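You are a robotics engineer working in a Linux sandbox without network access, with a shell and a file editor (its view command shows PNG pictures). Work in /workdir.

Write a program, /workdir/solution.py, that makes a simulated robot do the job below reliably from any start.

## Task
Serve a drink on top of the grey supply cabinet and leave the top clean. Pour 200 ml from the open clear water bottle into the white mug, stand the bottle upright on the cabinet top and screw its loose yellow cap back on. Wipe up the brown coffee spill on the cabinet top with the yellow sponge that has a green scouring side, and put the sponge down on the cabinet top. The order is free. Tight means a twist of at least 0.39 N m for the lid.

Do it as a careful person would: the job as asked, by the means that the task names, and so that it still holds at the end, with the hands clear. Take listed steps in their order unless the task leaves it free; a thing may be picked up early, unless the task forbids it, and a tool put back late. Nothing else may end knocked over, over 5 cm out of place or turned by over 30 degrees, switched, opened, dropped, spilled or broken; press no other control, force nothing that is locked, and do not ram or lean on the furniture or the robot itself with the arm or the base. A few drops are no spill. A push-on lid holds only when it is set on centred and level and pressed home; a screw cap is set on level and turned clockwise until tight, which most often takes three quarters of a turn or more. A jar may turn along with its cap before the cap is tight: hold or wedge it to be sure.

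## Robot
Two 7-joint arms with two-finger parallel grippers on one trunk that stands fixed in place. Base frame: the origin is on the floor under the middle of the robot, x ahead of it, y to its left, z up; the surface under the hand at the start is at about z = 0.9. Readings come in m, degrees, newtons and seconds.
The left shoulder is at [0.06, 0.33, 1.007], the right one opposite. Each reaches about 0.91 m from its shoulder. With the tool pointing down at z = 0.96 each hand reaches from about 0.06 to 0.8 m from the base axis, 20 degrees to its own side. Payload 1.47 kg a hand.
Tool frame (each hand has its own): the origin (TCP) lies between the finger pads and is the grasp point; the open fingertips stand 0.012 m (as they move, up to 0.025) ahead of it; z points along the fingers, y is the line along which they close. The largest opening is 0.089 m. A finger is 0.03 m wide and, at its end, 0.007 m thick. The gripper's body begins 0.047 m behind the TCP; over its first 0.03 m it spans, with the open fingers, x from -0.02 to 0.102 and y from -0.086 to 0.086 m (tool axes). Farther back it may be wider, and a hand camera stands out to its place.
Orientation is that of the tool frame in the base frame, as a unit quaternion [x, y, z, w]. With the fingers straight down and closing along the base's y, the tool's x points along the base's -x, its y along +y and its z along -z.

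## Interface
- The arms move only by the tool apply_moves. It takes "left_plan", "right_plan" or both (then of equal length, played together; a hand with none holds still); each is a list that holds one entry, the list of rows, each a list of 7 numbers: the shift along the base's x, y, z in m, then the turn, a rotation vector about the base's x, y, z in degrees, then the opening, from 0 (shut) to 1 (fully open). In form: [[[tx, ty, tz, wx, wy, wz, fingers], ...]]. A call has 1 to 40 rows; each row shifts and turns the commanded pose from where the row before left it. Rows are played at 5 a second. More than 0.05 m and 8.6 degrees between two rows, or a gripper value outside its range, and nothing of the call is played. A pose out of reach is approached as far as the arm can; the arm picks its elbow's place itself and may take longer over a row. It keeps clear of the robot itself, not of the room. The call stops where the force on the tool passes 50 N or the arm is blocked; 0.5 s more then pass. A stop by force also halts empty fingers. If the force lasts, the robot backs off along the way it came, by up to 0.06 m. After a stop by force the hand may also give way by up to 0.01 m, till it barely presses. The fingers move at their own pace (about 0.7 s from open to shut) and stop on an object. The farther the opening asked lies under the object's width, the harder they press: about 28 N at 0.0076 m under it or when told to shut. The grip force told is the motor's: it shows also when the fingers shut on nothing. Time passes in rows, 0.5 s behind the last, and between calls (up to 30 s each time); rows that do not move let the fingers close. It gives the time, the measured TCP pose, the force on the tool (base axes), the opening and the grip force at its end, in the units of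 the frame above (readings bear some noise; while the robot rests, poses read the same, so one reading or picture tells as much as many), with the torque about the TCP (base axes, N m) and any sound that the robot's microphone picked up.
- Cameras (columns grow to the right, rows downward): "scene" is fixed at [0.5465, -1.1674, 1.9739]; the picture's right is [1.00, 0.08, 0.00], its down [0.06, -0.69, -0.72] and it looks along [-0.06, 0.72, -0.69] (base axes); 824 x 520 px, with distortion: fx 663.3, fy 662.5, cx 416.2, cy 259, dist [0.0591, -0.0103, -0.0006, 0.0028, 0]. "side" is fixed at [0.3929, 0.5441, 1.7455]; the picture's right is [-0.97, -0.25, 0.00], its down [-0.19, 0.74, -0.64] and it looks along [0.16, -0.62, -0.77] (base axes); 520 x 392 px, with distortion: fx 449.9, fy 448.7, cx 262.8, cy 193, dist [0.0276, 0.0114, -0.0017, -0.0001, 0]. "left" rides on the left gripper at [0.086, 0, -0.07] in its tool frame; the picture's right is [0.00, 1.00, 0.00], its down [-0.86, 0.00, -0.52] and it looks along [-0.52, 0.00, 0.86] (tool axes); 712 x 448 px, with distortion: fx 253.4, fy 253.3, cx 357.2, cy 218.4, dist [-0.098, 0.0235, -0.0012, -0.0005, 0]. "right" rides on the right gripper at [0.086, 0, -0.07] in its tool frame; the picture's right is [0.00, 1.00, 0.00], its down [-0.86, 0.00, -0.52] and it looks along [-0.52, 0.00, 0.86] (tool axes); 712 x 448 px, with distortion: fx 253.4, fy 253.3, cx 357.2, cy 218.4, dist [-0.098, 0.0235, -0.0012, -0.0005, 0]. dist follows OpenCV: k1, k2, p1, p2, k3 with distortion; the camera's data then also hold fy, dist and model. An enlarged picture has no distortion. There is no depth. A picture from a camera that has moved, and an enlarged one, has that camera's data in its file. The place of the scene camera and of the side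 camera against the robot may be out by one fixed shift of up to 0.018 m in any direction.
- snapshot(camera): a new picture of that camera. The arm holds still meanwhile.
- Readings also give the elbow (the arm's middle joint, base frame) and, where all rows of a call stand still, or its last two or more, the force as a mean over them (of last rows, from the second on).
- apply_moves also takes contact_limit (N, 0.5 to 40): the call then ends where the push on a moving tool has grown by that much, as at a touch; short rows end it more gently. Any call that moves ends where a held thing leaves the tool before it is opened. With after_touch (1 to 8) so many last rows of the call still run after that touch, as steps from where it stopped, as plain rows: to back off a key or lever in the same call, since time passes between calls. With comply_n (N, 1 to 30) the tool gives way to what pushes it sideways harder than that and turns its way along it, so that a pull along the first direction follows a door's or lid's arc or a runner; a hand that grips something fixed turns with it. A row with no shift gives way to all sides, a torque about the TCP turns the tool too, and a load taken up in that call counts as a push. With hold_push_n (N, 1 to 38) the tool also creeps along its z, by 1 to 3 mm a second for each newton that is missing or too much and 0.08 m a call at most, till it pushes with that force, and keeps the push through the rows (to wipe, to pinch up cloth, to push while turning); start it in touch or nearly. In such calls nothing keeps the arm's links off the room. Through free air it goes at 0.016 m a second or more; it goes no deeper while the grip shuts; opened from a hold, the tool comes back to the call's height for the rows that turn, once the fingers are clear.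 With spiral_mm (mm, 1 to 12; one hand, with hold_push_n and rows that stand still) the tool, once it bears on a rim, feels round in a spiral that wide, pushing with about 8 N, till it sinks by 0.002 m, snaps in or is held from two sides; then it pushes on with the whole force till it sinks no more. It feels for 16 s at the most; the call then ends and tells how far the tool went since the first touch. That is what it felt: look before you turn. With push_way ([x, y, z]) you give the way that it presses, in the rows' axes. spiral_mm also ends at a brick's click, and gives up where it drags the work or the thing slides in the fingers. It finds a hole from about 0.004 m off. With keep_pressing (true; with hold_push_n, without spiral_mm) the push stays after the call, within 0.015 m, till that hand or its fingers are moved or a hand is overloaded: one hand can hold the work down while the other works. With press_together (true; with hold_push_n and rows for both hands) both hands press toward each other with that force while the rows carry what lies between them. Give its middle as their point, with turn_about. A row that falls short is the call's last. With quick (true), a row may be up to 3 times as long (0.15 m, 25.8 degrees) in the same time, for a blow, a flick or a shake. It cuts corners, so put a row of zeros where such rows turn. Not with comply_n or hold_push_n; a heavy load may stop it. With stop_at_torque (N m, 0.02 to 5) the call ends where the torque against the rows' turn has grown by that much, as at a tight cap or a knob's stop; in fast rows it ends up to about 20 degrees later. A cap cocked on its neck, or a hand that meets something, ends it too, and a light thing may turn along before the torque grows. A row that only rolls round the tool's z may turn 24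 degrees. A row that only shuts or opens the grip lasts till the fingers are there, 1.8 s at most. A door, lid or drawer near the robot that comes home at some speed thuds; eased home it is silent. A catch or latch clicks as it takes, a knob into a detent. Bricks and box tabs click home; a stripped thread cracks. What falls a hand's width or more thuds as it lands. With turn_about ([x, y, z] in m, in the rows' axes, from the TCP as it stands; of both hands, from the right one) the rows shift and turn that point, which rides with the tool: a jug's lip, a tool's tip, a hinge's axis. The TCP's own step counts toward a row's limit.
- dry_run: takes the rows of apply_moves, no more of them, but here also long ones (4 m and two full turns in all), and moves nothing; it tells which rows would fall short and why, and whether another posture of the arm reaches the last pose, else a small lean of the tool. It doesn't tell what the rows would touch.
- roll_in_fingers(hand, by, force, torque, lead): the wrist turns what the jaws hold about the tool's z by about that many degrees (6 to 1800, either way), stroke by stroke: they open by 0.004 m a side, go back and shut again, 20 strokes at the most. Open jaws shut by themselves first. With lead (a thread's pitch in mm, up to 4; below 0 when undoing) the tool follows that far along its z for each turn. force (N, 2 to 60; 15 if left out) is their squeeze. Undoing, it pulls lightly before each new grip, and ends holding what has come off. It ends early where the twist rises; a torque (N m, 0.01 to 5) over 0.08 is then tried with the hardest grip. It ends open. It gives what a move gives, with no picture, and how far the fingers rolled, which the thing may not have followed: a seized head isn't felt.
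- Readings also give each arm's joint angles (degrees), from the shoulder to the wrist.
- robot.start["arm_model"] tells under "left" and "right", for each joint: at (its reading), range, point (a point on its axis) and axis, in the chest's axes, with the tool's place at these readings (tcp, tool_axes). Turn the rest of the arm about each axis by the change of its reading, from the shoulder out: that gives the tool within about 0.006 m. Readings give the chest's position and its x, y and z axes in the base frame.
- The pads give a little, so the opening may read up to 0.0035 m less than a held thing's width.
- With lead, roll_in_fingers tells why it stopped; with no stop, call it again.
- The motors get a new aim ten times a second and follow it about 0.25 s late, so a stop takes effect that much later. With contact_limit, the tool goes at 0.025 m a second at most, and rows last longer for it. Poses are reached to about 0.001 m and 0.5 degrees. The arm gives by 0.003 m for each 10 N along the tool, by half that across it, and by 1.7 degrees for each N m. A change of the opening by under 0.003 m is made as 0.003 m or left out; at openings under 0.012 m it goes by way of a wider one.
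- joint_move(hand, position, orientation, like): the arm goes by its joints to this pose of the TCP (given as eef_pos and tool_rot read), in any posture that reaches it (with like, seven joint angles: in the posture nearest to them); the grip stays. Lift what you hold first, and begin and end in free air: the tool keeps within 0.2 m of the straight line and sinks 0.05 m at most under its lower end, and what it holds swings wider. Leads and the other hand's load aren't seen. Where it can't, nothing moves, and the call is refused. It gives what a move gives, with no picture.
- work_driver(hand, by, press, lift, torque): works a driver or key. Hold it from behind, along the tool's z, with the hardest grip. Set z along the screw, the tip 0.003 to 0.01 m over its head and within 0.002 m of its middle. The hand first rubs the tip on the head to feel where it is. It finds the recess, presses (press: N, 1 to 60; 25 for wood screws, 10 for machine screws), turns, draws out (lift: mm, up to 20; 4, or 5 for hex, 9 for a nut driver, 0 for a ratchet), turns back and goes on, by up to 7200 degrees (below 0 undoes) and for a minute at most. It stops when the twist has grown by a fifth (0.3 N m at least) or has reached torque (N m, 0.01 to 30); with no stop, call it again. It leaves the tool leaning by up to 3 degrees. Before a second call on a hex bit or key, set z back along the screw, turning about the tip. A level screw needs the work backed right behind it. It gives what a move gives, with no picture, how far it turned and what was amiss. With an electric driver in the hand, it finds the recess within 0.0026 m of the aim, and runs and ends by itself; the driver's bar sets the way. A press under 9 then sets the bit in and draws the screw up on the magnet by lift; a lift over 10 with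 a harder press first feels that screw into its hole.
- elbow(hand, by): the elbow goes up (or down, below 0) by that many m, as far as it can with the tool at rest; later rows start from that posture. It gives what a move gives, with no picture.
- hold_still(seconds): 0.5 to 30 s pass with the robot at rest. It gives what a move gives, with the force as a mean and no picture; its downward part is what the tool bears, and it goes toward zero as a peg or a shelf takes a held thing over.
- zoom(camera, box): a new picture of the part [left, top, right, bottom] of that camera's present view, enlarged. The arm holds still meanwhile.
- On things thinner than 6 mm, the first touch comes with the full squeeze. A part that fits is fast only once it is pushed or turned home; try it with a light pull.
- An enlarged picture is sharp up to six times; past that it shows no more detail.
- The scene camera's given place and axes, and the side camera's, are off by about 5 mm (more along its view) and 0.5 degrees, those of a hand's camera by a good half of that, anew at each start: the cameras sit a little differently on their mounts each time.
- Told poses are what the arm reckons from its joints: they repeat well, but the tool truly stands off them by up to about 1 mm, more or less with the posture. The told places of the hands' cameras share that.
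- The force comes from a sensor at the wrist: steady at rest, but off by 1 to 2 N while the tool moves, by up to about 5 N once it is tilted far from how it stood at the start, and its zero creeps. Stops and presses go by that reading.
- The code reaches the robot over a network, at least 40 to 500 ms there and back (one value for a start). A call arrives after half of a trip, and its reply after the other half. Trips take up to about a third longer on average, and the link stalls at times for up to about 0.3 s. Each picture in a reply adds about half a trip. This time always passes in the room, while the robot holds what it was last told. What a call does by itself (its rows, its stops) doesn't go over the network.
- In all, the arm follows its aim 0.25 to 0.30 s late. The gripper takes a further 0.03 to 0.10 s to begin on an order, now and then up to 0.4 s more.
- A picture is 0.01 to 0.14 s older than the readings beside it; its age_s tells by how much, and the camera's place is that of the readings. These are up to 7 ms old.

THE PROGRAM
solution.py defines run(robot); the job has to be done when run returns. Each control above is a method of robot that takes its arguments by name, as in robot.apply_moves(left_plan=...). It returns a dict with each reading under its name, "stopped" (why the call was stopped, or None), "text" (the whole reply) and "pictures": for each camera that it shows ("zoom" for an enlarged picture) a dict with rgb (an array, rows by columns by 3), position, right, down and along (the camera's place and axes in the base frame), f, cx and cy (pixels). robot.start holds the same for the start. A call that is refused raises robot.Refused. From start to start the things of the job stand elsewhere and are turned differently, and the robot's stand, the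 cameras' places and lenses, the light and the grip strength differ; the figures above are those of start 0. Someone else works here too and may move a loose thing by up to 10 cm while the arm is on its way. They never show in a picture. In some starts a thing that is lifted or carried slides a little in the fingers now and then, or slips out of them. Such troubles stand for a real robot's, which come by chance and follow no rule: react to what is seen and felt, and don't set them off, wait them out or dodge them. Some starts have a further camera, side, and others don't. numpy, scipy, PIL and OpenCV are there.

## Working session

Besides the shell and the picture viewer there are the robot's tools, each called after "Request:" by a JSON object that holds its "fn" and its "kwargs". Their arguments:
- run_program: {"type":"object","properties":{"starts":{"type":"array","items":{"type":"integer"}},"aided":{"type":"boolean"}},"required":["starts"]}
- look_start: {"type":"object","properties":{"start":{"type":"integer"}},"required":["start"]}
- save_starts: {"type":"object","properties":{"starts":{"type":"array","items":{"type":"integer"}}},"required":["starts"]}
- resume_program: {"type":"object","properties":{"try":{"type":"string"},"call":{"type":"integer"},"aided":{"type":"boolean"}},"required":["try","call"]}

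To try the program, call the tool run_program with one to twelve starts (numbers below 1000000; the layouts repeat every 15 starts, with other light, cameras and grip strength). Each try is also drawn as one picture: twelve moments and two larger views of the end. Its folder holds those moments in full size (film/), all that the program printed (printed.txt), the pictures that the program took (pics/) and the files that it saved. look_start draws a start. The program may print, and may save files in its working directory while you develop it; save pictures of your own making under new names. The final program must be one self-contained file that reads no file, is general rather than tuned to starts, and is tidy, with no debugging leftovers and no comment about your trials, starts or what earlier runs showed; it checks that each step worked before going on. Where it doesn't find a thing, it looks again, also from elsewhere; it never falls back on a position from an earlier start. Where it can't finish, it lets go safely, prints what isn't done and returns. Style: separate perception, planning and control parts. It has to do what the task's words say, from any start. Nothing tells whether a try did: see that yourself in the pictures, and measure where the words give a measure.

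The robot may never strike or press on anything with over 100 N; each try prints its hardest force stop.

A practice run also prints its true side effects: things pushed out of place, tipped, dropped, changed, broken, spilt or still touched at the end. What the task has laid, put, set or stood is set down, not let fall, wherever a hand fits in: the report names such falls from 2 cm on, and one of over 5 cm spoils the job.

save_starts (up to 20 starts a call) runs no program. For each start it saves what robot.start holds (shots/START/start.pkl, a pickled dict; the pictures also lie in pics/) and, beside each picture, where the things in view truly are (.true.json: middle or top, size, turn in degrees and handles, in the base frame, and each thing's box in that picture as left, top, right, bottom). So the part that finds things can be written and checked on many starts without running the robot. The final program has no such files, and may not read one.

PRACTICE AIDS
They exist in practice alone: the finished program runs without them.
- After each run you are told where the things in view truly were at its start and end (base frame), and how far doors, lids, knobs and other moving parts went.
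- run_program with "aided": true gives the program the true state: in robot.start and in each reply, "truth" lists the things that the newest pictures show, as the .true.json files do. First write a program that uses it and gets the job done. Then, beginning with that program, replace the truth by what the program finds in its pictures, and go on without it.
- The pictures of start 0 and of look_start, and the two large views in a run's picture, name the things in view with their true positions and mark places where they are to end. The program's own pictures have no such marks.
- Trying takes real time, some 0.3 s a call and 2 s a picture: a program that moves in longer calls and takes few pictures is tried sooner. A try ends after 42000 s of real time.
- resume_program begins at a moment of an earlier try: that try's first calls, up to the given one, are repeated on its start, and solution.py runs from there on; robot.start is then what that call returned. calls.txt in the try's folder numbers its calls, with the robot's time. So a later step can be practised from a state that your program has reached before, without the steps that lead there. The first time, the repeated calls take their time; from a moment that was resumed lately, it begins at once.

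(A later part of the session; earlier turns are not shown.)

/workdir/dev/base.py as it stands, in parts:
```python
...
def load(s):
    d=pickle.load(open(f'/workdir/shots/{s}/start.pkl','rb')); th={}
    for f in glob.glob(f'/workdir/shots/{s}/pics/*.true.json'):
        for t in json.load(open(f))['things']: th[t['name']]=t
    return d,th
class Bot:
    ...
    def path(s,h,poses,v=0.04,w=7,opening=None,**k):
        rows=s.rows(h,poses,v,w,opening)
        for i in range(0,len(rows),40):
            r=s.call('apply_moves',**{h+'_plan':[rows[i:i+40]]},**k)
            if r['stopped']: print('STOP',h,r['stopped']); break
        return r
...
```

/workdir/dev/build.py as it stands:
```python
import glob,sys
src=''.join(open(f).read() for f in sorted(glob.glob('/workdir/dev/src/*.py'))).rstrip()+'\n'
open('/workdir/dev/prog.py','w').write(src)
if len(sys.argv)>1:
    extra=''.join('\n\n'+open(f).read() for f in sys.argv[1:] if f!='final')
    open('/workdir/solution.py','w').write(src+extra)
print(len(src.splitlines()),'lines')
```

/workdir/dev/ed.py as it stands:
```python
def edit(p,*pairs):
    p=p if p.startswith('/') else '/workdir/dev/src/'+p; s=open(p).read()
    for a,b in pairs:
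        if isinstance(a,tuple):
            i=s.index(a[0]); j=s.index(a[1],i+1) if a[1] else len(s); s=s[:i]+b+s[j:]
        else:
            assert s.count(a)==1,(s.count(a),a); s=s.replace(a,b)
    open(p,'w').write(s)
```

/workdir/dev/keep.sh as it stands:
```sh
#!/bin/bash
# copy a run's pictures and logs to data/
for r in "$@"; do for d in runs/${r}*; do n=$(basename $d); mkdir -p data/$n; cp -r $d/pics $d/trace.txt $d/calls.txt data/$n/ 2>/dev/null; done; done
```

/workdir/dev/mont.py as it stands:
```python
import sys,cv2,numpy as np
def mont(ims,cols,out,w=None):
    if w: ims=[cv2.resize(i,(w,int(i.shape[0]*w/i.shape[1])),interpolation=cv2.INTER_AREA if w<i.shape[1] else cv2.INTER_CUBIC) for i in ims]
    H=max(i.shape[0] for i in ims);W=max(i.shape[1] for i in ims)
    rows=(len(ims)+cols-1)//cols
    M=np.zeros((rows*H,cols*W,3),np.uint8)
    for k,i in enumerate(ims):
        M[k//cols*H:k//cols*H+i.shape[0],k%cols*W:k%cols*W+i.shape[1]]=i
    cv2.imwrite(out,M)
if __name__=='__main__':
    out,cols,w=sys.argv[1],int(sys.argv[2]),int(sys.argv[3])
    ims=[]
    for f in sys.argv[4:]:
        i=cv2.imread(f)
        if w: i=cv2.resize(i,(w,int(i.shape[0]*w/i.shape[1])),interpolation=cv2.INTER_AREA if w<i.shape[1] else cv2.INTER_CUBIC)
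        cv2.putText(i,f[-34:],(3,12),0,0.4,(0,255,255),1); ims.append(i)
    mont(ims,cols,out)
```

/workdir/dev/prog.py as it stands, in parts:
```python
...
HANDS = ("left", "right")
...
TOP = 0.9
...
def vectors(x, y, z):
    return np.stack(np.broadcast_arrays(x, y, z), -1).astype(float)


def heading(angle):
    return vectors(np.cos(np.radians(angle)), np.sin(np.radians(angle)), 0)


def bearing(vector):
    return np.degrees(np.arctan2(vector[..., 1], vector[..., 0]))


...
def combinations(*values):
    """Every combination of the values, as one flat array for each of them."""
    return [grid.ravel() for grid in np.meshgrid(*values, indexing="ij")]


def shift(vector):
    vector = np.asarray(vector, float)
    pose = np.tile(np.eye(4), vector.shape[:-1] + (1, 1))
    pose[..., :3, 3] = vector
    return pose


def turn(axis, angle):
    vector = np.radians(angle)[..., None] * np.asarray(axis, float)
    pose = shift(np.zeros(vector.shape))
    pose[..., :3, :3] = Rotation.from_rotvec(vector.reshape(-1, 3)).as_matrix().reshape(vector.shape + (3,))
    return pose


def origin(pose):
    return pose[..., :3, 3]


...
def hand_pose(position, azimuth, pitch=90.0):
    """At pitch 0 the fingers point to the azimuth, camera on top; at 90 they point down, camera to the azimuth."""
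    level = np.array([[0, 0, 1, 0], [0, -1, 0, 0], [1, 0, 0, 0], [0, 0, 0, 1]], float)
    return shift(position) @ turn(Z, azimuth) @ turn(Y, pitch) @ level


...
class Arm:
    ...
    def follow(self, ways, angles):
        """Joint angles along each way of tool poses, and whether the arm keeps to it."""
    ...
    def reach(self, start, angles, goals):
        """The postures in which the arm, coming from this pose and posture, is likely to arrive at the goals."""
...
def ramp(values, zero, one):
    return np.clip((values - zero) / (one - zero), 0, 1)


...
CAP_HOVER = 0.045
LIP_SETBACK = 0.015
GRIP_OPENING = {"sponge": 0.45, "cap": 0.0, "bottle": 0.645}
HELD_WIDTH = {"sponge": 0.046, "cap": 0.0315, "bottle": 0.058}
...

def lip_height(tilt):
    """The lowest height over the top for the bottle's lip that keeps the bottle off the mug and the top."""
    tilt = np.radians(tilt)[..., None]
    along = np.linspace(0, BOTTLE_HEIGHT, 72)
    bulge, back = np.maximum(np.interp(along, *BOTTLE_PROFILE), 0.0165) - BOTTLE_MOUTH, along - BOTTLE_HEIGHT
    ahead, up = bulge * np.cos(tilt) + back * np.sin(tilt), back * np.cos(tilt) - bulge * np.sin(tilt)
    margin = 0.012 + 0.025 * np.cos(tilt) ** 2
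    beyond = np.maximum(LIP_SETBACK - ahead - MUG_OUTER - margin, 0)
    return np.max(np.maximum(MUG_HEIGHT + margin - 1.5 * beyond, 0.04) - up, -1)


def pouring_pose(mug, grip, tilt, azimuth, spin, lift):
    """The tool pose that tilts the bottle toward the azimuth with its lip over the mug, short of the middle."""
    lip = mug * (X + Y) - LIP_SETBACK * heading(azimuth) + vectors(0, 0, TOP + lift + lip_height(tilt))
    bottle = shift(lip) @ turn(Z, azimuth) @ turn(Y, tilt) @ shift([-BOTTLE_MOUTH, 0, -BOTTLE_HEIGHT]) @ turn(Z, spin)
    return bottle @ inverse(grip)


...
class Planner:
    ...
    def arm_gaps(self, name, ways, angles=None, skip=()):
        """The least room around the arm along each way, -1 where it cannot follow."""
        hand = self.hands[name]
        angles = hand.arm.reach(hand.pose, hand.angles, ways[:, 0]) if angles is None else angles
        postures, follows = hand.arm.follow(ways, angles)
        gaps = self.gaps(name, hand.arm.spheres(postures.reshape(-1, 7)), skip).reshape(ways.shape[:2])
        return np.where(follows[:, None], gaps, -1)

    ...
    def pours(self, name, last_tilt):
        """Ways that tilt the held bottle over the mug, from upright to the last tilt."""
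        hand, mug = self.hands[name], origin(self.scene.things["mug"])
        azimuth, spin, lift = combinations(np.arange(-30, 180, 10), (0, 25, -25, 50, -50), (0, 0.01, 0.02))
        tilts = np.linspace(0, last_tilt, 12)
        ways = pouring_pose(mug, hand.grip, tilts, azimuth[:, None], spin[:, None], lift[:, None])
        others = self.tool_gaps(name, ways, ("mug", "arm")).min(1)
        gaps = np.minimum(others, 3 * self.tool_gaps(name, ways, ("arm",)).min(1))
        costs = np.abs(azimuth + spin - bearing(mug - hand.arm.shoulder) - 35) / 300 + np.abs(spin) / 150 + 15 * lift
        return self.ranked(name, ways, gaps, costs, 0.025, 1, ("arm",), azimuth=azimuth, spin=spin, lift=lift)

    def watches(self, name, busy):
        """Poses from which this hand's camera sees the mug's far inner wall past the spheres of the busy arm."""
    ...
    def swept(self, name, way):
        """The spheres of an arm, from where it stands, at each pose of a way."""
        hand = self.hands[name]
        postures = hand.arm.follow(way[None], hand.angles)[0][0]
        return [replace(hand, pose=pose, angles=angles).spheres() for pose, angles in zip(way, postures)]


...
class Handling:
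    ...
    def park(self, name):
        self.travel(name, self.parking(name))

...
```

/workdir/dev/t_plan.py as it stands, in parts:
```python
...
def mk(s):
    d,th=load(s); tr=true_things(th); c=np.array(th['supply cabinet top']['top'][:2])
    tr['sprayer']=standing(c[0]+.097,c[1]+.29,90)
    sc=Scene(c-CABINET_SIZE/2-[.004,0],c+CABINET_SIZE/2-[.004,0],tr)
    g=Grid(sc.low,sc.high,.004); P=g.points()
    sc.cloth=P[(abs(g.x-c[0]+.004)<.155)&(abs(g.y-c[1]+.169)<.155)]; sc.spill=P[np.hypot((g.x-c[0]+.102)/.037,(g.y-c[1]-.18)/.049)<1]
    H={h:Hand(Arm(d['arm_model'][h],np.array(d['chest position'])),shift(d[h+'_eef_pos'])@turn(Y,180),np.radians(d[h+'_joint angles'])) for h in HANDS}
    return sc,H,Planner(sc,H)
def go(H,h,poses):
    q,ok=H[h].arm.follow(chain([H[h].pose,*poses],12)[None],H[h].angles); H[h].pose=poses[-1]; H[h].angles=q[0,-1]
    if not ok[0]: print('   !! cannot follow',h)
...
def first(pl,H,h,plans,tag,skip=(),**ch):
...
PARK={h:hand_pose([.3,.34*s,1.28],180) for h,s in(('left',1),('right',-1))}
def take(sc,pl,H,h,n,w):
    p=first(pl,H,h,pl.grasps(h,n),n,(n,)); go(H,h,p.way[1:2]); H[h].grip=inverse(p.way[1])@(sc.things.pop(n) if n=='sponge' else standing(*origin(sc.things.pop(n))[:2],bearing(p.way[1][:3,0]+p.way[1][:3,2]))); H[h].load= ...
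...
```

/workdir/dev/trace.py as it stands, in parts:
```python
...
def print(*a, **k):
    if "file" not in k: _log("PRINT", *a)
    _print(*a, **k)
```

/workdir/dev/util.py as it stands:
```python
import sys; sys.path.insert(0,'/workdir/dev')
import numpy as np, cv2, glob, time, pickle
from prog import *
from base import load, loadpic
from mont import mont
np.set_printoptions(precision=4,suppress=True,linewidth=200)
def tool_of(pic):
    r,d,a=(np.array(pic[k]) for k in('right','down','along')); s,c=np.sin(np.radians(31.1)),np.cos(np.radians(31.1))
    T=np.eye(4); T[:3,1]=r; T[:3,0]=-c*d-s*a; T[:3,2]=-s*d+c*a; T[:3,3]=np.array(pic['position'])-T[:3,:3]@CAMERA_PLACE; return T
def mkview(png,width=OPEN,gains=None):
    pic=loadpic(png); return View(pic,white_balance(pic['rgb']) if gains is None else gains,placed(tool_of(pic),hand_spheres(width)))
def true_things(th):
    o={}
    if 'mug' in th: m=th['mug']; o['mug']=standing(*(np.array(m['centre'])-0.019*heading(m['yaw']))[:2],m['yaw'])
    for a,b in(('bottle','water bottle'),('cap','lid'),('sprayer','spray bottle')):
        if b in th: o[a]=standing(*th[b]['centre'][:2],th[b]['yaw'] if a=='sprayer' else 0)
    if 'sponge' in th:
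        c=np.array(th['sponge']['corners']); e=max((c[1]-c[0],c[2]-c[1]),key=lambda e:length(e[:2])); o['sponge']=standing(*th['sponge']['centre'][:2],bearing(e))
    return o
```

```bash
cd /workdir; dev/keep.sh 028; awk '/> grasp right bottle/{p=1} p' data/028_start13/trace.txt | grep -vE "> (follow_slip|weigh|make_sure|sight|refine)|< (make_sure|sight)|      l \[" | sed -E 's/ +/ /g' | cut -c1-150 | sed -n '8,100p'
```

```text
[61 128s] < weigh -322.1203
[62 129s] TRUTH water bottle [ 0.553 -0.103 1.007] 1
[62 129s] r [ 0.5504 -0.1076 1.0149] [ 104 -30 -94 136 102 47 -153] w0.0607/10 [-1.1 0.9 5. ] 
[63 131s] r [ 0.5501 -0.1068 1.0145] [ 104 -30 -94 136 102 47 -152] w0.0587/14 [-3.5 0.9 4.1] 
[65 134s] TRUTH water bottle [ 0.552 -0.102 1.047] 1
[65 134s] r [ 0.5497 -0.1071 1.0546] [ 95 -28 -83 135 101 46 -146] w0.0587/14 [-2.1 2.4 -0.7] 
[66 136s] < weigh 89.7044
[66 136s] > start_on right _ the mug
[68 140s] TRUTH water bottle [ 0.563 -0.135 1.175] 1
[68 140s] r [ 0.5607 -0.1399 1.1829] [ 77 -30 -63 127 84 42 -120] w0.0587/14 [-2.2 2.2 -0.9] 
[69 142s] TRUTH water bottle [ 0.5 -0.012 1.15 ] 0
[69 142s] r [ 0.4983 -0.0175 1.158 ] [ 84 -28 -54 132 105 34 -135] w0.0587/14 [-2. 2.4 -0.8] 
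[70 143s] TRUTH water bottle [ 0.518 -0.003 1.139] 1
[70 143s] r [ 0.5161 -0.0081 1.1466] [ 88 -22 -60 130 106 39 -134] w0.0587/14 [-2.1 2.3 -1. ] 
[70 143s] < start_on [ 0.5112 -0.0229 1.1494]{azimuth:70, spin:0, lift:0.0000}
[70 143s] > start_on left _ a view into the mug
[72 147s] < start_on [0.4885 0.1547 1.1657]{}
[75 147s] < follow_slip 0.0000,0.0000
[76 152s] < weigh 72.3751
[76 152s] tilt 0.0->66.4 served 0.0 total 392 flow 0.0
[77 157s] TRUTH water bottle [ 0.486 -0.094 1.006] 39
[77 157s] r [ 0.4881 -0.088 1.0153] [ 52 -10 -27 125 16 49 -55] w0.0587/14 [-1.5 1.2 -2.3] 
[78 157s] < follow_slip 0.0032,30.9090
[78 157s] tilt 66.4->0.0 served 0.0 total 392 flow 0.0
[79 162s] TRUTH water bottle [ 0.518 -0.003 1.137] 27
[79 162s] r [ 0.5157 -0.0089 1.1459] [ 91 -24 -61 130 105 37 -136] w0.0587/14 [-2. 2.5 -0.5] 
[80 164s] < weigh 65.2396
[80 164s] PRINT pour: level 0 weighed 7 total 392->392 12s grip 14.4
[80 164s] ! serve the bottle has slid too far in the fingers
[80 164s] PRINT Trouble in pouring 200 ml: the bottle has slid too far in the fingers.
[80 164s] > free_hands
[80 164s] > start_on left _ where it should go
[82 168s] < start_on [0.3 0.34 1.28]{}
[83 170s] > set_down right _
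[84 170s] < follow_slip 0.0071,30.0848
[84 170s] > start_on right _ a place for the bottle
[86 173s] TRUTH water bottle [ 0.529 -0.08 1.139] 18
[86 173s] r [ 0.5275 -0.0838 1.1486] [ 80 -27 -61 128 74 42 -113] w0.0587/14 [-2.6 2.1 -1.2] 
[87 175s] TRUTH water bottle [ 0.58 -0.061 1.153] 1
[87 175s] r [ 0.5802 -0.0627 1.1642] [ 119 -13 -102 102 54 60 -93] w0.0587/14 [-2.2 1.4 -1. ] 
[88 178s] TRUTH water bottle [ 0.599 -0.061 1.05 ] 2
[88 178s] r [ 0.5987 -0.0618 1.0613] [ 131 -26 -111 106 44 50 -96] w0.0587/14 [-2.4 2.3 -1.2] 
[88 178s] < start_on [ 0.5988 -0.0626 1.0216]{}
[91 178s] < follow_slip 0.0071,30.0848
[92 182s] TRUTH water bottle [ 0.599 -0.062 1.036] 3
[92 182s] r [ 0.5988 -0.0629 1.0472] [ 133 -26 -113 107 44 49 -97] w0.0587/14 [-2.2 2.2 -1.4] 
[92 182s] > lower right [ 0.5988 -0.0626 1.0216] 0.0120 3.5000
[93 186s] TRUTH water bottle [ 0.599 -0.063 1.007] 3
[93 186s] r [ 0.5992 -0.0635 1.0182] [ 134 -29 -113 109 43 45 -100] w0.0587/14 [-2. 2.2 -0.8] stopped in row 12 (right hand): the force on the tool ch
[93 186s] < lower -0.0034
[94 186s] < follow_slip 0.0071,30.0848
[94 186s] > let_go right
[95 188s] TRUTH water bottle [ 0.6 -0.069 1.006] 0
[95 188s] TRUTH mug [0.543 0.093 0.947] 0
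[95 188s] r [ 0.5987 -0.0632 1.0185] [ 133 -29 -112 109 43 45 -100] w0.0884/0 [-2.3 2.1 2.2] 
[96 190s] r [ 0.5919 -0.1408 1.0643] [ 118 -22 -108 108 44 59 -101] w0.0884/0 [-2.3 1.6 2.1] 
[96 190s] > start_on right _ where it should go
[98 193s] r [ 0.4206 -0.0843 1.1589] [ 120 36 -133 117 75 107 -115] w0.0884/0 [-2.4 2.2 2.4] 
[99 196s] r [ 0.3135 -0.3546 1.2028] [ 156 27 -175 102 12 117 -175] w0.0884/0 [-0.7 1.2 0.1] 
[99 196s] ! start_on the right hand did not arrive: it is out of reach
[99 196s] ! free_hands the right hand did not arrive: it is out of reach
[99 196s] PRINT Trouble in pouring 200 ml: the right hand did not arrive: it is out of reach.
[99 196s] > free_hands
[99 196s] > start_on right _ where it should go
[101 201s] r [ 0.3129 -0.3518 1.3487] [ 108 30 -156 71 27 128 -80] w0.0884/0 [-0.5 1.1 0.6] 
[102 204s] r [ 0.2693 -0.3324 1.3215] [ 75 48 -156 73 29 143 -8] w0.0884/0 [-0.5 1.1 0. ] 
[103 209s] r [ 0.2999 -0.3411 1.2802] [ 47 61 -161 79 42 154 96] w0.0884/0 [-0.6 0.7 0.5] 
[103 209s] < start_on [ 0.3 -0.34 1.28]{}
[103 209s] > serve
[103 209s] > survey bottle,mug
[103 209s] > start_on left _ where it should go
[105 211s] < start_on [0.35 0.18 1.28]{}
[105 211s] > start_on right _ where it should go
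[107 213s] r [ 0.2704 -0.3168 1.3266] [ 56 50 -161 66 39 157 106] w0.0884/0 [0.1 0.7 0.3] 
[108 215s] r [ 0.3359 -0.2394 1.3158] [ 67 49 -152 61 54 154 139] w0.0884/0 [-0.5 1.4 0.5] 
[109 216s] r [ 0.3501 -0.1803 1.28 ] [ 72 58 -153 68 61 154 145] w0.0884/0 [-0.5 0.7 0.5] 
[109 216s] < start_on [ 0.35 -0.18 1.28]{}
[111 216s] < survey {mug:[0.5387 0.0708 0.9 ], bottle:[ 0.5896 -0.0748 0.9 ], cap:[ 0.426 -0.1228 0.9 ], sponge:[0.3939 0.1045 0.9 ], sprayer:[0.6291 
[111 216s] > start_on left _ where it should go
[113 221s] < start_on [0.3 0.34 1.28]{}
[113 221s] > grasp right bottle
[113 221s] > start_on right _ the bottle
[115 223s] r [ 0.3389 -0.1677 1.1883] [ 80 71 -148 92 55 149 122] w0.0884/0 [-0.5 0.7 0. ] 
[116 230s] r [ 0.4557 -0.1954 1.1955] [ 157 61 -138 146 -8 24 26] w0.0884/0 [ 1.4 -0.2 1. ] 
[117 233s] r [ 0.539 -0.1599 1.0199] [ 152 -31 -159 131 -75 -74 16] w0.0884/0 [-1.9 1.6 2.9] 
[117 233s] < start_on [ 0.5896 -0.0748 1.014 ]{opening:1.0000}
[120 233s] < refine [ 0.5929 -0.0696 0.9 ]
[121 237s] r [ 0.5452 -0.161 1.0188] [ 150 -32 -157 130 -74 -72 15] w0.0884/0 [-1.9 2.1 3.1] 
[122 242s] TRUTH lid [ 0.432 -0.117 0.906] 0
[122 242s] r [ 0.594 -0.0676 1.019 ] [ 148 -44 -138 120 -68 -55 9] w0.0884/0 [-2.3 2. 3.1] 
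[124 246s] < weigh -304.7910
[125 248s] TRUTH water bottle [ 0.595 -0.064 1.007] 0
[125 248s] r [ 0.5934 -0.0667 1.0197] [ 148 -44 -138 120 -68 -55 9] w0.0604/7 [-2.1 2.2 3.1] 
```

```bash
cd /workdir; cat > dev/grips.py <<'E'
import re,glob,sys,numpy as np
for f in sorted(sum((glob.glob(f'/workdir/data/{p}*/trace.txt') for p in sys.argv[1:]),[])):
    out=[];cur=None
    for l in open(f):
        t=float(re.match(r'\[\d+ (\d+)s',l)[1]) if l[0]=='[' else 0
        if '> grasp right bottle' in l: cur={'w':[],'tilt':0,'slip':[],'t0':None,'h':None}; out.append(cur)
        if cur is None: continue
        if cur['h'] is None and (m:=re.search(r'< start_on \[(.*?)\]',l)): cur['h']=float(m[1].split()[2])-.9
        if (m:=re.search(r'  r \[.*w(\S+)/(\d+)',l)) and int(m[2])>2:
            cur['w'].append((float(m[1]),int(m[2]))); cur['t0']=cur['t0'] or t
        if (m:=re.search(r'tilt \S+->(\S+)',l)): cur['tilt']=max(cur['tilt'],float(m[1])); cur['now']=float(m[1])
        if (m:=re.search(r'< follow_slip (\S+),(\S+)',l)) and cur['t0'] and abs(float(m[2])-(cur['slip'][-1][2] if cur['slip'] else 0))>2.5: cur['slip'].append((int(t-cur['t0']),int(cur.get('now',0)),int(float(m[2])),int(1e3*float(m[1]))))
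        if '> let_go right' in l: cur=None
    print(f.split('/')[3],' | '.join(f"h{c['h']*1e3:.0f} {c['w'][0][1]}>{c['w'][1][1]}N/{c['w'][1][0]*1e3:.1f} T{c['tilt']:.0f} "+''.join(str(s).replace(' ','') for s in c['slip'][:3]) for c in out if len(c['w'])>2 and (c['tilt'] or c['slip'])))
E
python dev/grips.py 024 025 026 028
```

```text
024_start1 h114 7>18N/56.1 T89 
024_start3 
024_start5 h114 9>16N/57.7 T90 
025_start10 h114 8>18N/56.7 T90 
025_start2 h122 12>17N/58.5 T90  | h114 7>26N/55.5 T92 (35,73,7,1)
025_start3 h114 8>16N/58.1 T75  | h114 9>15N/58.9 T74  | h114 9>16N/58.1 T74  | h114 7>22N/57.3 T73  | h114 7>21N/57.3 T76  | h114 8>18N/57.3 T74  | h114 7>19N/56.9 T74  | h114 6>19N/56.2 T74 
025_start4 h114 7>17N/57.1 T89 
025_start7 h114 8>18N/57.2 T90 
025_start8 h114 5>21N/56.1 T90 
026_start11 h114 10>17N/58.0 T64 (36,0,9,0) | h114 10>18N/58.0 T82 (32,81,35,1) | h114 6>17N/56.8 T88 
026_start12 h114 7>16N/57.1 T93 
026_start13 h114 9>16N/58.7 T92 (17,0,3,6)
026_start14 h114 7>15N/57.2 T83 (41,83,18,18)(57,0,29,1) | h114 6>14N/56.8 T89 
026_start2 h122 9>17N/57.7 T91 
026_start3 h114 9>14N/58.9 T93 
026_start6 h114 10>18N/58.0 T91 
026_start8 h114 6>18N/56.3 T90 
026_start9 h114 9>16N/57.2 T92 (45,91,2,1)(78,0,4,0)(83,0,7,2)
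028_start11 h114 10>16N/58.0 T89 (27,69,6,0)
028_start13 h114 10>14N/58.7 T66 (28,66,30,3)
028_start20 h114 9>16N/58.1 T88 (62,0,8,1)
028_start23 h114 8>14N/58.3 T72 (20,72,18,25)(31,0,20,11)(44,0,26,1) | h114 9>14N/58.3 T73 (22,73,40,0)(31,0,36,10)(37,0,23,12) | h114 8>14N/58.1 T92 
028_start27 h114 9>15N/57.5 T64 (16,0,2,6)(22,63,41,0)(33,0,24,29) | h122 9>17N/58.0 T89 (87,0,3,1)
028_start29 h114 8>16N/57.7 T70 (25,69,18,37)(37,0,8,9)(43,0,13,34) | h114 7>16N/57.7 T90 
028_start30 h114 7>16N/57.7 T69 (32,69,31,0) | h114 7>15N/57.2 T90 (29,71,5,0)
028_start31 h114 9>16N/56.8 T70 (23,69,24,30) | h114 5>15N/55.1 T91 
```

```bash
cd /workdir; awk '/slid too far/{p=1} p' data/028_start29/trace.txt | grep -E "< follow_slip|TRUTH (water|mug)|< lower|tilt |PRINT T|< start_on" | sed -E 's/ +/ /g; s/TRUTH water bottle/B/; s/< follow_slip/fs/' | cut -c1-60 | head -48 | paste - - - ; grep "TRUTH mug" data/028_start{29,31,27,23}/trace.txt | cut -c6-
```

```text
[107 189s] PRINT Trouble in pouring 200 ml: the bottle has s	[109 192s] < start_on [0.3 0.34 1.28]{}	[111 193s] fs 0.0092,8.2540
[113 196s] B [ 0.47 -0.043 1.163] 30	[114 197s] B [ 0.511 -0.092 1.128] 35	[115 199s] B [ 0.509 -0.09 1.056] 46
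[115 199s] TRUTH mug [0.531 0.054 0.948] 0	[115 199s] < start_on [ 0.5083 -0.0949 1.0232]{}	[116 199s] TRUTH mug [0.531 0.057 0.947] 0
[118 199s] fs 0.0346,13.2875	[119 199s] fs 0.0346,13.2875	[121 204s] B [ 0.51 -0.085 1.08 ] 50
[121 204s] < start_on [ 0.5084 -0.0947 1.0486]{}	[124 204s] fs 0.0346,17.7940	[125 204s] fs 0.0346,17.7940
[127 208s] B [ 0.511 -0.088 1.082] 55	[127 208s] < start_on [ 0.5084 -0.0947 1.0486]{}	[130 208s] fs 0.0321,9.6329
[131 208s] fs 0.0321,9.6329	[133 213s] B [ 0.526 -0.088 1.079] 47	[133 213s] < start_on [ 0.5234 -0.0947 1.0461]{}
[136 213s] fs 0.0349,17.5309	[137 213s] fs 0.0320,9.5289	[139 217s] < start_on [ 0.5234 -0.0947 1.046 ]{}
[142 217s] fs 0.0320,9.5289	[143 220s] B [ 0.526 -0.09 1.063] 47	[144 224s] B [ 0.526 -0.088 1.027] 47
[144 224s] < lower -inf	[145 224s] fs 0.0341,17.4673	[146 227s] B [ 0.526 -0.088 1.078] 47
[146 227s] PRINT Trouble in pouring 200 ml: the bottle did n	[147 227s] fs 0.0341,17.4673	[149 229s] B [ 0.526 -0.102 1.081] 55
[149 229s] < start_on [ 0.5234 -0.1097 1.0481]{}	[153 233s] < start_on [0.35 0.18 1.28]{}	[159 247s] < start_on [0.43 0.04 1.26]{}
[161 247s] fs 0.0341,17.4673	[163 251s] B [ 0.511 -0.117 1.081] 54	[163 251s] < start_on [ 0.5084 -0.1247 1.0481]{}
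[166 251s] fs 0.0341,17.4673	[167 254s] B [ 0.512 -0.117 1.067] 54	[168 258s] B [ 0.512 -0.117 1.029] 55
[168 258s] < lower -inf	[169 258s] fs 0.0341,17.4673	[170 260s] B [ 0.511 -0.117 1.082] 55
[171 260s] fs 0.0000,41.0454	[173 265s] B [ 0.523 -0.126 1.044] 4	[173 265s] < start_on [ 0.5235 -0.1246 1.014 ]{}
028_start29/trace.txt:[1 2s] TRUTH mug [0.53  0.038 0.947] 0
028_start29/trace.txt:[115 199s] TRUTH mug [0.531 0.054 0.948] 0
028_start29/trace.txt:[116 199s] TRUTH mug [0.531 0.057 0.947] 0
028_start29/trace.txt:[245 338s] TRUTH mug [0.532 0.064 0.947] 0
028_start29/trace.txt:[246 339s] TRUTH mug [0.533 0.067 0.947] 0
028_start31/trace.txt:[1 1s] TRUTH mug [0.501 0.105 0.947] 0
028_start27/trace.txt:[1 2s] TRUTH mug [0.53  0.038 0.947] 0
028_start27/trace.txt:[77 123s] TRUTH mug [0.529 0.033 0.947] 0
028_start23/trace.txt:[1 2s] TRUTH mug [ 0.68  -0.098  0.947] 0
028_start23/trace.txt:[182 264s] TRUTH mug [ 0.682 -0.094  0.947] 0
```

```bash
cd /workdir
cat dev/t_plan.py; for h in r l; do grep -h -B1 -E "< start_on \[ ?0.3 +-?0.34" data/028*/trace.txt data/026*/trace.txt | grep "  $h \[" | sed -E 's/^[^]]*\][^]]*\] //; s/\].*/]/; s/[][]//g' | awk '{for(i=1;i<=7;i++) printf "%d ", int(($i+1000+10)/20)*20-1000; print ""}' | sort | uniq -c | sort -rn | head -14 | sed -E 's/ +/ /g' | paste -sd'|'; done
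```

```text
from util import *
def mk(s):
    d,th=load(s); tr=true_things(th); c=np.array(th['supply cabinet top']['top'][:2])
    tr['sprayer']=standing(c[0]+.097,c[1]+.29,90)
    sc=Scene(c-CABINET_SIZE/2-[.004,0],c+CABINET_SIZE/2-[.004,0],tr)
    g=Grid(sc.low,sc.high,.004); P=g.points()
    sc.cloth=P[(abs(g.x-c[0]+.004)<.155)&(abs(g.y-c[1]+.169)<.155)]; sc.spill=P[np.hypot((g.x-c[0]+.102)/.037,(g.y-c[1]-.18)/.049)<1]
    H={h:Hand(Arm(d['arm_model'][h],np.array(d['chest position'])),shift(d[h+'_eef_pos'])@turn(Y,180),np.radians(d[h+'_joint angles'])) for h in HANDS}
    return sc,H,Planner(sc,H)
def go(H,h,poses):
    q,ok=H[h].arm.follow(chain([H[h].pose,*poses],12)[None],H[h].angles); H[h].pose=poses[-1]; H[h].angles=q[0,-1]
    if not ok[0]: print('   !! cannot follow',h)
def rt(pl,H,h,goal):
    r=pl.route(h,goal)
    if r is None: return False
    go(H,h,r); return len(r)
def first(pl,H,h,plans,tag,skip=(),**ch):
    t0=time.time()
    for k,p in enumerate(itertools.islice(plans,10)):
        if 'opening' in p.choice: H[h].width=p.choice['opening']*OPEN
        n=rt(pl,H,h,p.way[0])
        if n:
            w=p.way[min(1,len(p.way)-1)]; ch_={a:round(float(b),3) for a,b in p.choice.items()}
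            print(f' {tag}[{k},{n}] {origin(w).round(2)} az{bearing(w[:3,0]+w[:3,2]):.0f} p{np.degrees(np.arctan2(-w[2,2],w[2,0])):.0f} {list(ch_.values())} g{pl.tool_gaps(h,chain(list(p.way)+[p.way[-1]],3),skip+("top",)).min()*1000:.0f} {time.time()-t0:.1f}s',end=';'); return p
    print(' ',tag,'FAILED',end=';'); raise Trouble
PARK={h:hand_pose([.3,.34*s,1.28],180) for h,s in(('left',1),('right',-1))}
def take(sc,pl,H,h,n,w):
    p=first(pl,H,h,pl.grasps(h,n),n,(n,)); go(H,h,p.way[1:2]); H[h].grip=inverse(p.way[1])@(sc.things.pop(n) if n=='sponge' else standing(*origin(sc.things.pop(n))[:2],bearing(p.way[1][:3,0]+p.way[1][:3,2]))); H[h].load=n; H[h].width=w; go(H,h,p.way[2:])
def put(sc,pl,H,h,wish):
    p=first(pl,H,h,pl.placings(h,wish),'put'); go(H,h,p.way[1:2]); sc.things[H[h].load]=p.way[1]@H[h].grip; H[h].width=RELEASE_OPENING[H[h].load]*OPEN; H[h].load=None; go(H,h,p.way[2:])
def park(pl,H,h):
    if not rt(pl,H,h,PARK[h]): print(' park FAILED',h); raise Trouble
def sim(sc,H,pl):
    for h in HANDS: park(pl,H,h)
    home=origin(sc.things['sponge']); take(sc,pl,H,'left','sponge',.043)
    p=first(pl,H,'left',pl.wipes('left',sc.spill),'wipe'); put(sc,pl,H,'left',lambda P:4*length(P-home)); sc.spill=sc.spill[:0]; park(pl,H,'left'); print('\n  ',end='')
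    take(sc,pl,H,'right','bottle',.055)
    p=first(pl,H,'right',pl.pours('right',98),'pour')
    first(pl,H,'left',pl.watches('left',pl.swept('right',p.way[:-1])),'watch'); park(pl,H,'left'); print('\n  ',end='')
    put(sc,pl,H,'right',pl.capping_costs); park(pl,H,'right'); b=origin(sc.things['bottle'])
    take(sc,pl,H,'left','cap',.032)
    if not rt(pl,H,'left',capping_pose(b,bearing(b-H['left'].arm.shoulder)-90,CAP_HOVER)): print('no route to neck')
    take(sc,pl,H,'right','bottle',.055); print()
if __name__=='__main__':
  for s in map(int,sys.argv[1:]):
    print(s,end=':')
    try: sim(*mk(s))
    except Trouble: print()
 35 40 -40 -20 80 -20 120 -160 | 23 60 -40 -20 80 -20 120 -160 | 21 80 -40 -20 80 -20 120 -140 | 19 60 -40 -20 80 -20 120 -140 | 8 80 -40 -20 80 -20 140 -140 | 3 40 -40 -20 80 0 120 -160 | 3 100 -40 -20 80 -40 140 -140 | 1 40 60 -160 80 40 160 100 
 37 40 -40 -20 80 -20 120 -160 | 20 -80 -40 20 80 20 120 140 | 19 40 -40 -20 80 0 120 -160 | 11 60 -40 -20 80 -20 120 -160 | 11 -80 60 160 80 -40 140 -120 | 9 -100 -40 20 80 40 140 120 | 7 -80 -40 20 80 20 140 140 | 6 -60 -40 20 80 20 120 140 | 5 -60 60 160 80 -40 140 -120 | 3 60 -40 -20 80 -20 120 -140 | 3 -60 60 160 80 -40 160 -100 | 2 -60 60 160 80 -40 140 -100 | 2 -40 -40 20 80 20 120 160 | 2 -120 -60 20 80 40 140 120 
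```

```bash
cd /workdir/dev; python - <<'E'
from util import *
for s in range(15):
    d,th=load(s); print(s,np.round(d['left_joint angles']).astype(int),np.round(d['right_joint angles']).astype(int)[[0,6]],end='; ' if s%3<2 else '\n')
E
grep -E "  l \[|> (grasp|calib|start_on left _ a view)" ../data/028_start20/trace.txt | sed -E 's/ +/ /g; s/w0.*//' | awk '/calib/{p=1} p' | cut -c1-70 | head -24;  grep -l -E "  l \[.*\] \[ ?-?[0-9]+ +[0-9]+ +1[5-7][0-9] " ../data/02[68]*/trace.txt
```

```text
0 [  62  -25  -22   95  -10  108 -142] [  55 -143]; 1 [  60  -17  -21   90   -6  106 -142] [  46 -138]; 2 [  74  -17  -31   84   -9  111 -140] [  68 -140]
3 [  40  -15    2   81    1  114 -137] [  66 -143]; 4 [  57  -14  -18   88   -5  106 -142] [  46 -139]; 5 [  40  -13    4   82    1  111 -136] [  52 -138]
6 [  69  -17  -28   89   -8  106 -140] [  55 -137]; 7 [  80  -18  -35   83  -11  112 -138] [  69 -140]; 8 [  24   24   15   40   -7  116 -145] [  73 -139]
9 [  57  -14  -19   82   -5  111 -144] [  48 -139]; 10 [  59  -15  -20   88   -5  106 -142] [  51 -138]; 11 [  46  -12  -10   86   -2  105 -144] [  64 -141]
12 [  34   -7    2   82    0  106 -144] [  54 -137]; 13 [  41  -14    3   84    1  110 -136] [  70 -141]; 14 [  33   -8    2   83    0  106 -144] [  54 -138]
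[156 197s] > calibrate_over_neck left
[158 199s] l [ 0.3427 -0.0559 1.1857] [ -7 14 74 74 -14 102 -110] 
[161 202s] l [ 0.3436 -0.0535 1.1863] [ 2 9 59 74 -8 101 -24] 
[163 206s] l [ 0.3417 -0.0552 1.1842] [ 10 7 49 75 -6 101 64] 
[164 206s] > grasp left cap
[166 207s] l [ 0.2695 -0.0758 1.1869] [ 13 1 51 80 -1 100 69] 
[167 208s] l [ 0.3299 -0.1228 1.2116] [ 34 29 50 43 -24 115 71] 
[168 210s] l [ 0.4294 -0.1723 0.9936] [ 25 40 48 68 -28 84 68] 
[172 212s] l [ 0.4297 -0.1698 0.995 ] [ 22 39 50 70 -30 83 69] 
[173 215s] l [ 0.4302 -0.1694 0.9278] [ 21 41 48 78 -31 74 70] 
[174 216s] l [ 0.4301 -0.1696 0.9281] [ 21 41 48 78 -31 74 70] 
[176 218s] l [ 0.4296 -0.1692 0.9685] [ 22 39 49 74 -29 79 69] 
[178 221s] l [ 0.4066 -0.1032 1.1941] [ 34 39 55 30 -36 120 -1] 
[179 222s] l [0.3447 0.019 1.2132] [-46 17 111 79 -17 107 -40] 
[180 223s] l [ 0.3482 -0.0493 1.1863] [-11 17 81 74 -18 103 -48] 
[180 223s] > grasp right bottle
[195 241s] l [ 0.3461 -0.049 1.1482] [-24 13 88 85 -13 95 -50] 
[196 242s] l [ 0.3451 -0.0491 1.1443] [-26 12 90 86 -12 94 -51] 
[197 244s] l [ 0.3454 -0.0493 1.1417] [-26 12 90 87 -12 93 -51] 
[198 245s] l [ 0.3459 -0.049 1.145 ] [-26 12 89 86 -13 94 -51] 
[199 246s] l [ 0.347 -0.05 1.1441] [-24 13 87 85 -13 94 -50] 
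[200 248s] l [ 0.347 -0.0491 1.1354] [-26 12 89 88 -12 92 -51] 
[201 249s] l [ 0.347 -0.0492 1.1354] [-24 13 88 87 -13 93 -50] 
[202 276s] l [ 0.3467 -0.05 1.1331] [-27 12 90 88 -12 92 -87] 
../data/026_start14/trace.txt
../data/026_start3/trace.txt
../data/026_start8/trace.txt
../data/028_start20/trace.txt
../data/028_start23/trace.txt
../data/028_start27/trace.txt
../data/028_start29/trace.txt
../data/028_start31/trace.txt
```

```bash
cd /workdir/dev; cp prog.py ../keep/v4_prog.py; cat > /tmp/e.py <<'E'
import sys; sys.path.insert(0,'/workdir/dev')
from ed import edit
edit('c_planning.py',
('''def lip_height(tilt):
    """The lowest height over the top for the bottle's lip that keeps the bottle off the mug and the top."""
    tilt = np.radians(tilt)[..., None]
''','''def lip_setback(tilt):
    """How far the bottle's lip stays short of the mug's middle; it comes in as the bottle tilts."""
    return 0.015 + 0.09 * ramp(tilt, 45, 0)


def lip_height(tilt):
    """The lowest height over the top for the bottle's lip that keeps the bottle off the mug and the top."""
    setback, tilt = np.asarray(lip_setback(tilt))[..., None], np.radians(tilt)[..., None]
'''),
("LIP_SETBACK = 0.015\n",""),("np.maximum(LIP_SETBACK - ahead","np.maximum(setback - ahead"),
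("""with its lip over the mug, short of the middle.\"\"\"
    lip = mug * (X + Y) - LIP_SETBACK * heading(azimuth) + vectors(0, 0, TOP + lift + lip_height(tilt))
    bottle = shift(lip) @ turn(Z, azimuth) @ turn(Y, tilt) @""","""with its lip over the mug.\"\"\"
    lip = shift(mug) @ turn(Z, azimuth) @ shift(vectors(-lip_setback(tilt), 0, lift + lip_height(tilt)))
    bottle = lip @ turn(Y, tilt) @"""),
('''        """Ways that tilt the held bottle over the mug, from upright to the last tilt."""
''','''        """Ways that tilt the held bottle over the mug, from upright to the last tilt.

        Rolling the hand (a spin of 90) is best: the bottle then lies on a pad, and its weight cannot pivot it.
        """
'''),
("combinations(np.arange(-30, 180, 10), (0, 25, -25, 50, -50), (0, 0.01, 0.02))","combinations(np.arange(-70, 220, 10), (90, -90, 60, -60, 0), (0, 0.01, 0.02))"),
("""        costs = np.abs(azimuth + spin - bearing(mug - hand.arm.shoulder) - 35) / 300 + np.abs(spin) / 150 + 15 * lift
""","""        costs = np.abs(azimuth + spin - bearing(mug - hand.arm.shoulder) - 45) / 300 + np.cos(np.radians(spin)) + 15 * lift
"""))
edit('/workdir/dev/t_plan.py',("""    first(pl,H,'left',pl.watches(""","""    q=np.degrees(H['right'].arm.follow(p.way[None],H['right'].angles)[0][0]).astype(int); print(q[0],q[-1],end='')
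    first(pl,H,'left',pl.watches("""))
E
python /tmp/e.py; python build.py; (python t_plan.py 0 1 2 3 4 5 6 7 > /tmp/a.txt & python t_plan.py 8 9 10 11 12 13 14 > /tmp/b.txt; wait); cat /tmp/a.txt /tmp/b.txt | grep -E "pour|FAIL|!!|no route" | sed -E 's/^.*pour/pour/; s/ +/ /g'
```

```text
1755 lines
pour[0,3] [0.43 0.03 1.11] az111 p0 [30.0, 90.0, 0.0] g13 0.4s;[ 133 -33 -102 109 59 76 -113] [ 148 -34 -123 111 62 79 -28] watch[0,3] [0.53 0.21 1.18] az90 p99 [] g45 0.2s;
pour[0,1] [0.4 0.03 1.11] az111 p0 [30.0, 90.0, 0.0] g13 0.1s;[ 53 9 -41 114 85 107 -123] [ 51 21 -40 116 88 111 -37] watch[0,1] [0.5 0.21 1.18] az90 p99 [] g64 0.1s;
pour[0,3] [ 0.47 -0.04 1.12] az64 p10 [-20.0, 90.0, 0.0] g13 0.3s;[ 85 -40 -48 138 81 16 -115] [104 -39 -85 138 88 42 -47] watch[0,3] [0.52 0.15 1.26] az105 p105 [] g77 0.2s;
pour[0,1] [ 0.6 -0.01 1.11] az61 p0 [-20.0, 90.0, 0.0] g13 0.1s;[ 123 -36 -89 114 91 28 -134] [129 -48 -97 116 93 26 -52] watch FAILED;
pour[0,1] [ 0.61 -0.03 1.11] az61 p0 [-20.0, 90.0, 0.0] g13 0.2s;[ 55 8 -45 115 111 67 -124] [ 45 18 -37 119 118 76 -36] watch FAILED;
pour[0,3] [ 0.42 -0.03 1.11] az81 p0 [0.0, 90.0, 0.0] g13 0.2s;[ 73 -30 -52 140 83 56 -123] [ 85 -15 -71 143 91 70 -42] watch[0,1] [0.53 0.13 1.23] az90 p99 [] g45 0.1s;
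pour[0,1] [ 0.57 -0.01 1.11] az71 p0 [-10.0, 90.0, 0.0] g13 0.2s;[ 124 -21 -101 115 90 52 -126] [ 134 -33 -112 117 89 48 -41] watch FAILED;
pour[0,3] [0.44 0.01 1.11] az71 p0 [-10.0, 90.0, 0.0] g13 0.2s;[ 97 -43 -59 138 93 25 -135] [110 -49 -78 141 97 26 -57] watch[0,3] [0.51 0.14 1.23] az105 p99 [] g59 0.1s;
8: park FAILED left
pour[0,3] [0.47 0.02 1.11] az81 p0 [0.0, 90.0, 0.0] g13 0.3s;[ 70 -8 -51 128 96 70 -125] [ 66 9 -52 131 105 85 -39] watch[0,3] [0.54 0.17 1.23] az105 p99 [] g77 0.1s;
pour[0,1] [ 0.43 -0.01 1.11] az121 p0 [40.0, 90.0, 0.0] g13 0.1s;[ 43 24 -40 97 86 127 -122] [ 43 34 -41 99 85 128 -37] watch[0,3] [0.52 0.16 1.19] az90 p91 [] g51 0.2s;
pour[0,1] [0.5 0.03 1.11] az81 p0 [0.0, 90.0, 0.0] g9 0.1s;[ 117 -21 -90 120 86 56 -124] [ 134 -30 -108 122 85 54 -39] watch FAILED;
pour[0,1] [0.42 0.02 1.11] az81 p0 [0.0, 90.0, 0.0] g13 0.2s;[ 68 -20 -43 137 94 60 -126] [ 72 -3 -53 140 102 75 -42] watch[0,3] [0.53 0.18 1.23] az90 p99 [] g45 0.1s;
pour[0,3] [0.42 0.02 1.11] az81 p0 [0.0, 90.0, 0.0] g13 0.3s;[ 103 -47 -64 137 76 29 -124] [111 -43 -81 140 84 38 -45] watch[0,3] [0.53 0.18 1.23] az90 p99 [] g45 0.5s;
pour[0,1] [0.42 0.02 1.11] az81 p0 [0.0, 90.0, 0.0] g13 0.2s;[ 63 -18 -39 137 95 62 -126] [ 65 -3 -46 140 102 76 -42] watch[0,1] [0.53 0.18 1.23] az90 p99 [] g45 0.1s;
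```

```bash
cd /workdir/dev; python - <<'E'
import sys; sys.path.insert(0,'/workdir/dev')
from ed import edit
edit('/workdir/dev/t_plan.py',("""    for h in HANDS: park(pl,H,h)
    home""","""    for h,s in (('left',1),('right',-1)): go(H,h,[hand_pose([.35,.18*s,1.28],180)])
    for h in HANDS: park(pl,H,h)
    home"""))
E
cat > t18.py <<'E'
from t_plan import *
import prog
for s in (3,4,6,8,11):
    sc,H,pl=mk(s)
    for h,k in (('left',1),('right',-1)): go(H,h,[hand_pose([.35,.18*k,1.28],180),PARK[h]])
    take(sc,pl,H,'right','bottle',.055); print('\n',s,origin(sc.things['mug']),origin(sc.things['sprayer']))
    rk=pl.ranked
    def spy(name,ways,gaps,costs,*a,**k):
        spy.a=(ways,gaps,costs,k); return rk(name,ways,gaps,costs,*a,**k)
    pl.ranked=spy
    pl.pours('right',96); W,G,C,K=spy.a
    ok=np.flatnonzero((G>.005)&(K['lift']==0)&(abs(K['spin'])==90)); ag=pl.arm_gaps('right',W[ok],skip=('arm',)).min(1)
    for i,g in zip(ok,ag):
        if g<.002: continue
        keep=H['right'].pose,H['right'].angles
        H['right'].angles=H['right'].arm.reach(*keep,W[i][:1])[0]; H['right'].pose=W[i][0]
        n=len(list(pl.watches('left',pl.swept('right',W[i][:-1])))); w,gg,c,_=spy.a
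        print(f"az{K['azimuth'][i]}/{K['spin'][i]} g{min(g,G[i])*1e3:.0f} see{np.isfinite(c).sum()} room{(gg>.001).sum()} both{(np.isfinite(c)&(gg>.001)).sum()} n{n}",end=' | ')
        H['right'].pose,H['right'].angles=keep
    print()
E
python t18.py | grep -v bottle
```

```text
 3 [ 0.7074 -0.0467  0.9   ] [0.67 0.11 0.9 ]
az-20/90 g31 see162 room31 both12 n0 | az-10/90 g31 see167 room36 both15 n1 | az0/90 g31 see161 room39 both15 n2 | az10/90 g31 see165 room46 both20 n2 | az20/90 g31 see167 room51 both27 n2 | 
 4 [ 0.7181 -0.0663  0.9   ] [0.67 0.11 0.9 ]
az-40/90 g20 see186 room30 both20 n0 | az-30/90 g31 see176 room28 both14 n0 | az-20/90 g31 see170 room31 both14 n0 | az-10/90 g31 see174 room36 both17 n1 | az0/90 g31 see170 room37 both16 n2 | az10/90 g31 see175 room45 both24 n2 | az20/90 g31 see177 room49 both31 n2 | 
 6 [ 0.6837 -0.0251  0.9   ] [0.62 0.11 0.9 ]
az-20/90 g17 see165 room30 both12 n0 | az-10/90 g31 see161 room33 both13 n0 | az0/90 g31 see148 room33 both10 n0 | az10/90 g30 see153 room39 both14 n0 | 
   !! cannot follow left
 8 [ 0.6783 -0.0791  0.9   ] [0.62 0.06 0.9 ]
az-20/90 g22 see164 room30 both12 n0 | az-10/90 g31 see161 room33 both13 n0 | az0/90 g31 see152 room34 both10 n0 | az10/90 g31 see156 room40 both14 n0 | az20/90 g23 see158 room45 both20 n1 | 
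 11 [0.618  0.0288 0.9   ] [0.62 0.16 0.9 ]
az-40/90 g6 see148 room33 both15 n0 | az-30/90 g13 see132 room35 both12 n0 | az-10/90 g13 see133 room47 both17 n0 | az0/90 g28 see128 room51 both18 n0 | az10/90 g31 see131 room57 both24 n1 | az20/90 g21 see136 room64 both32 n2 | az30/90 g15 see130 room70 both37 n3 | 
```

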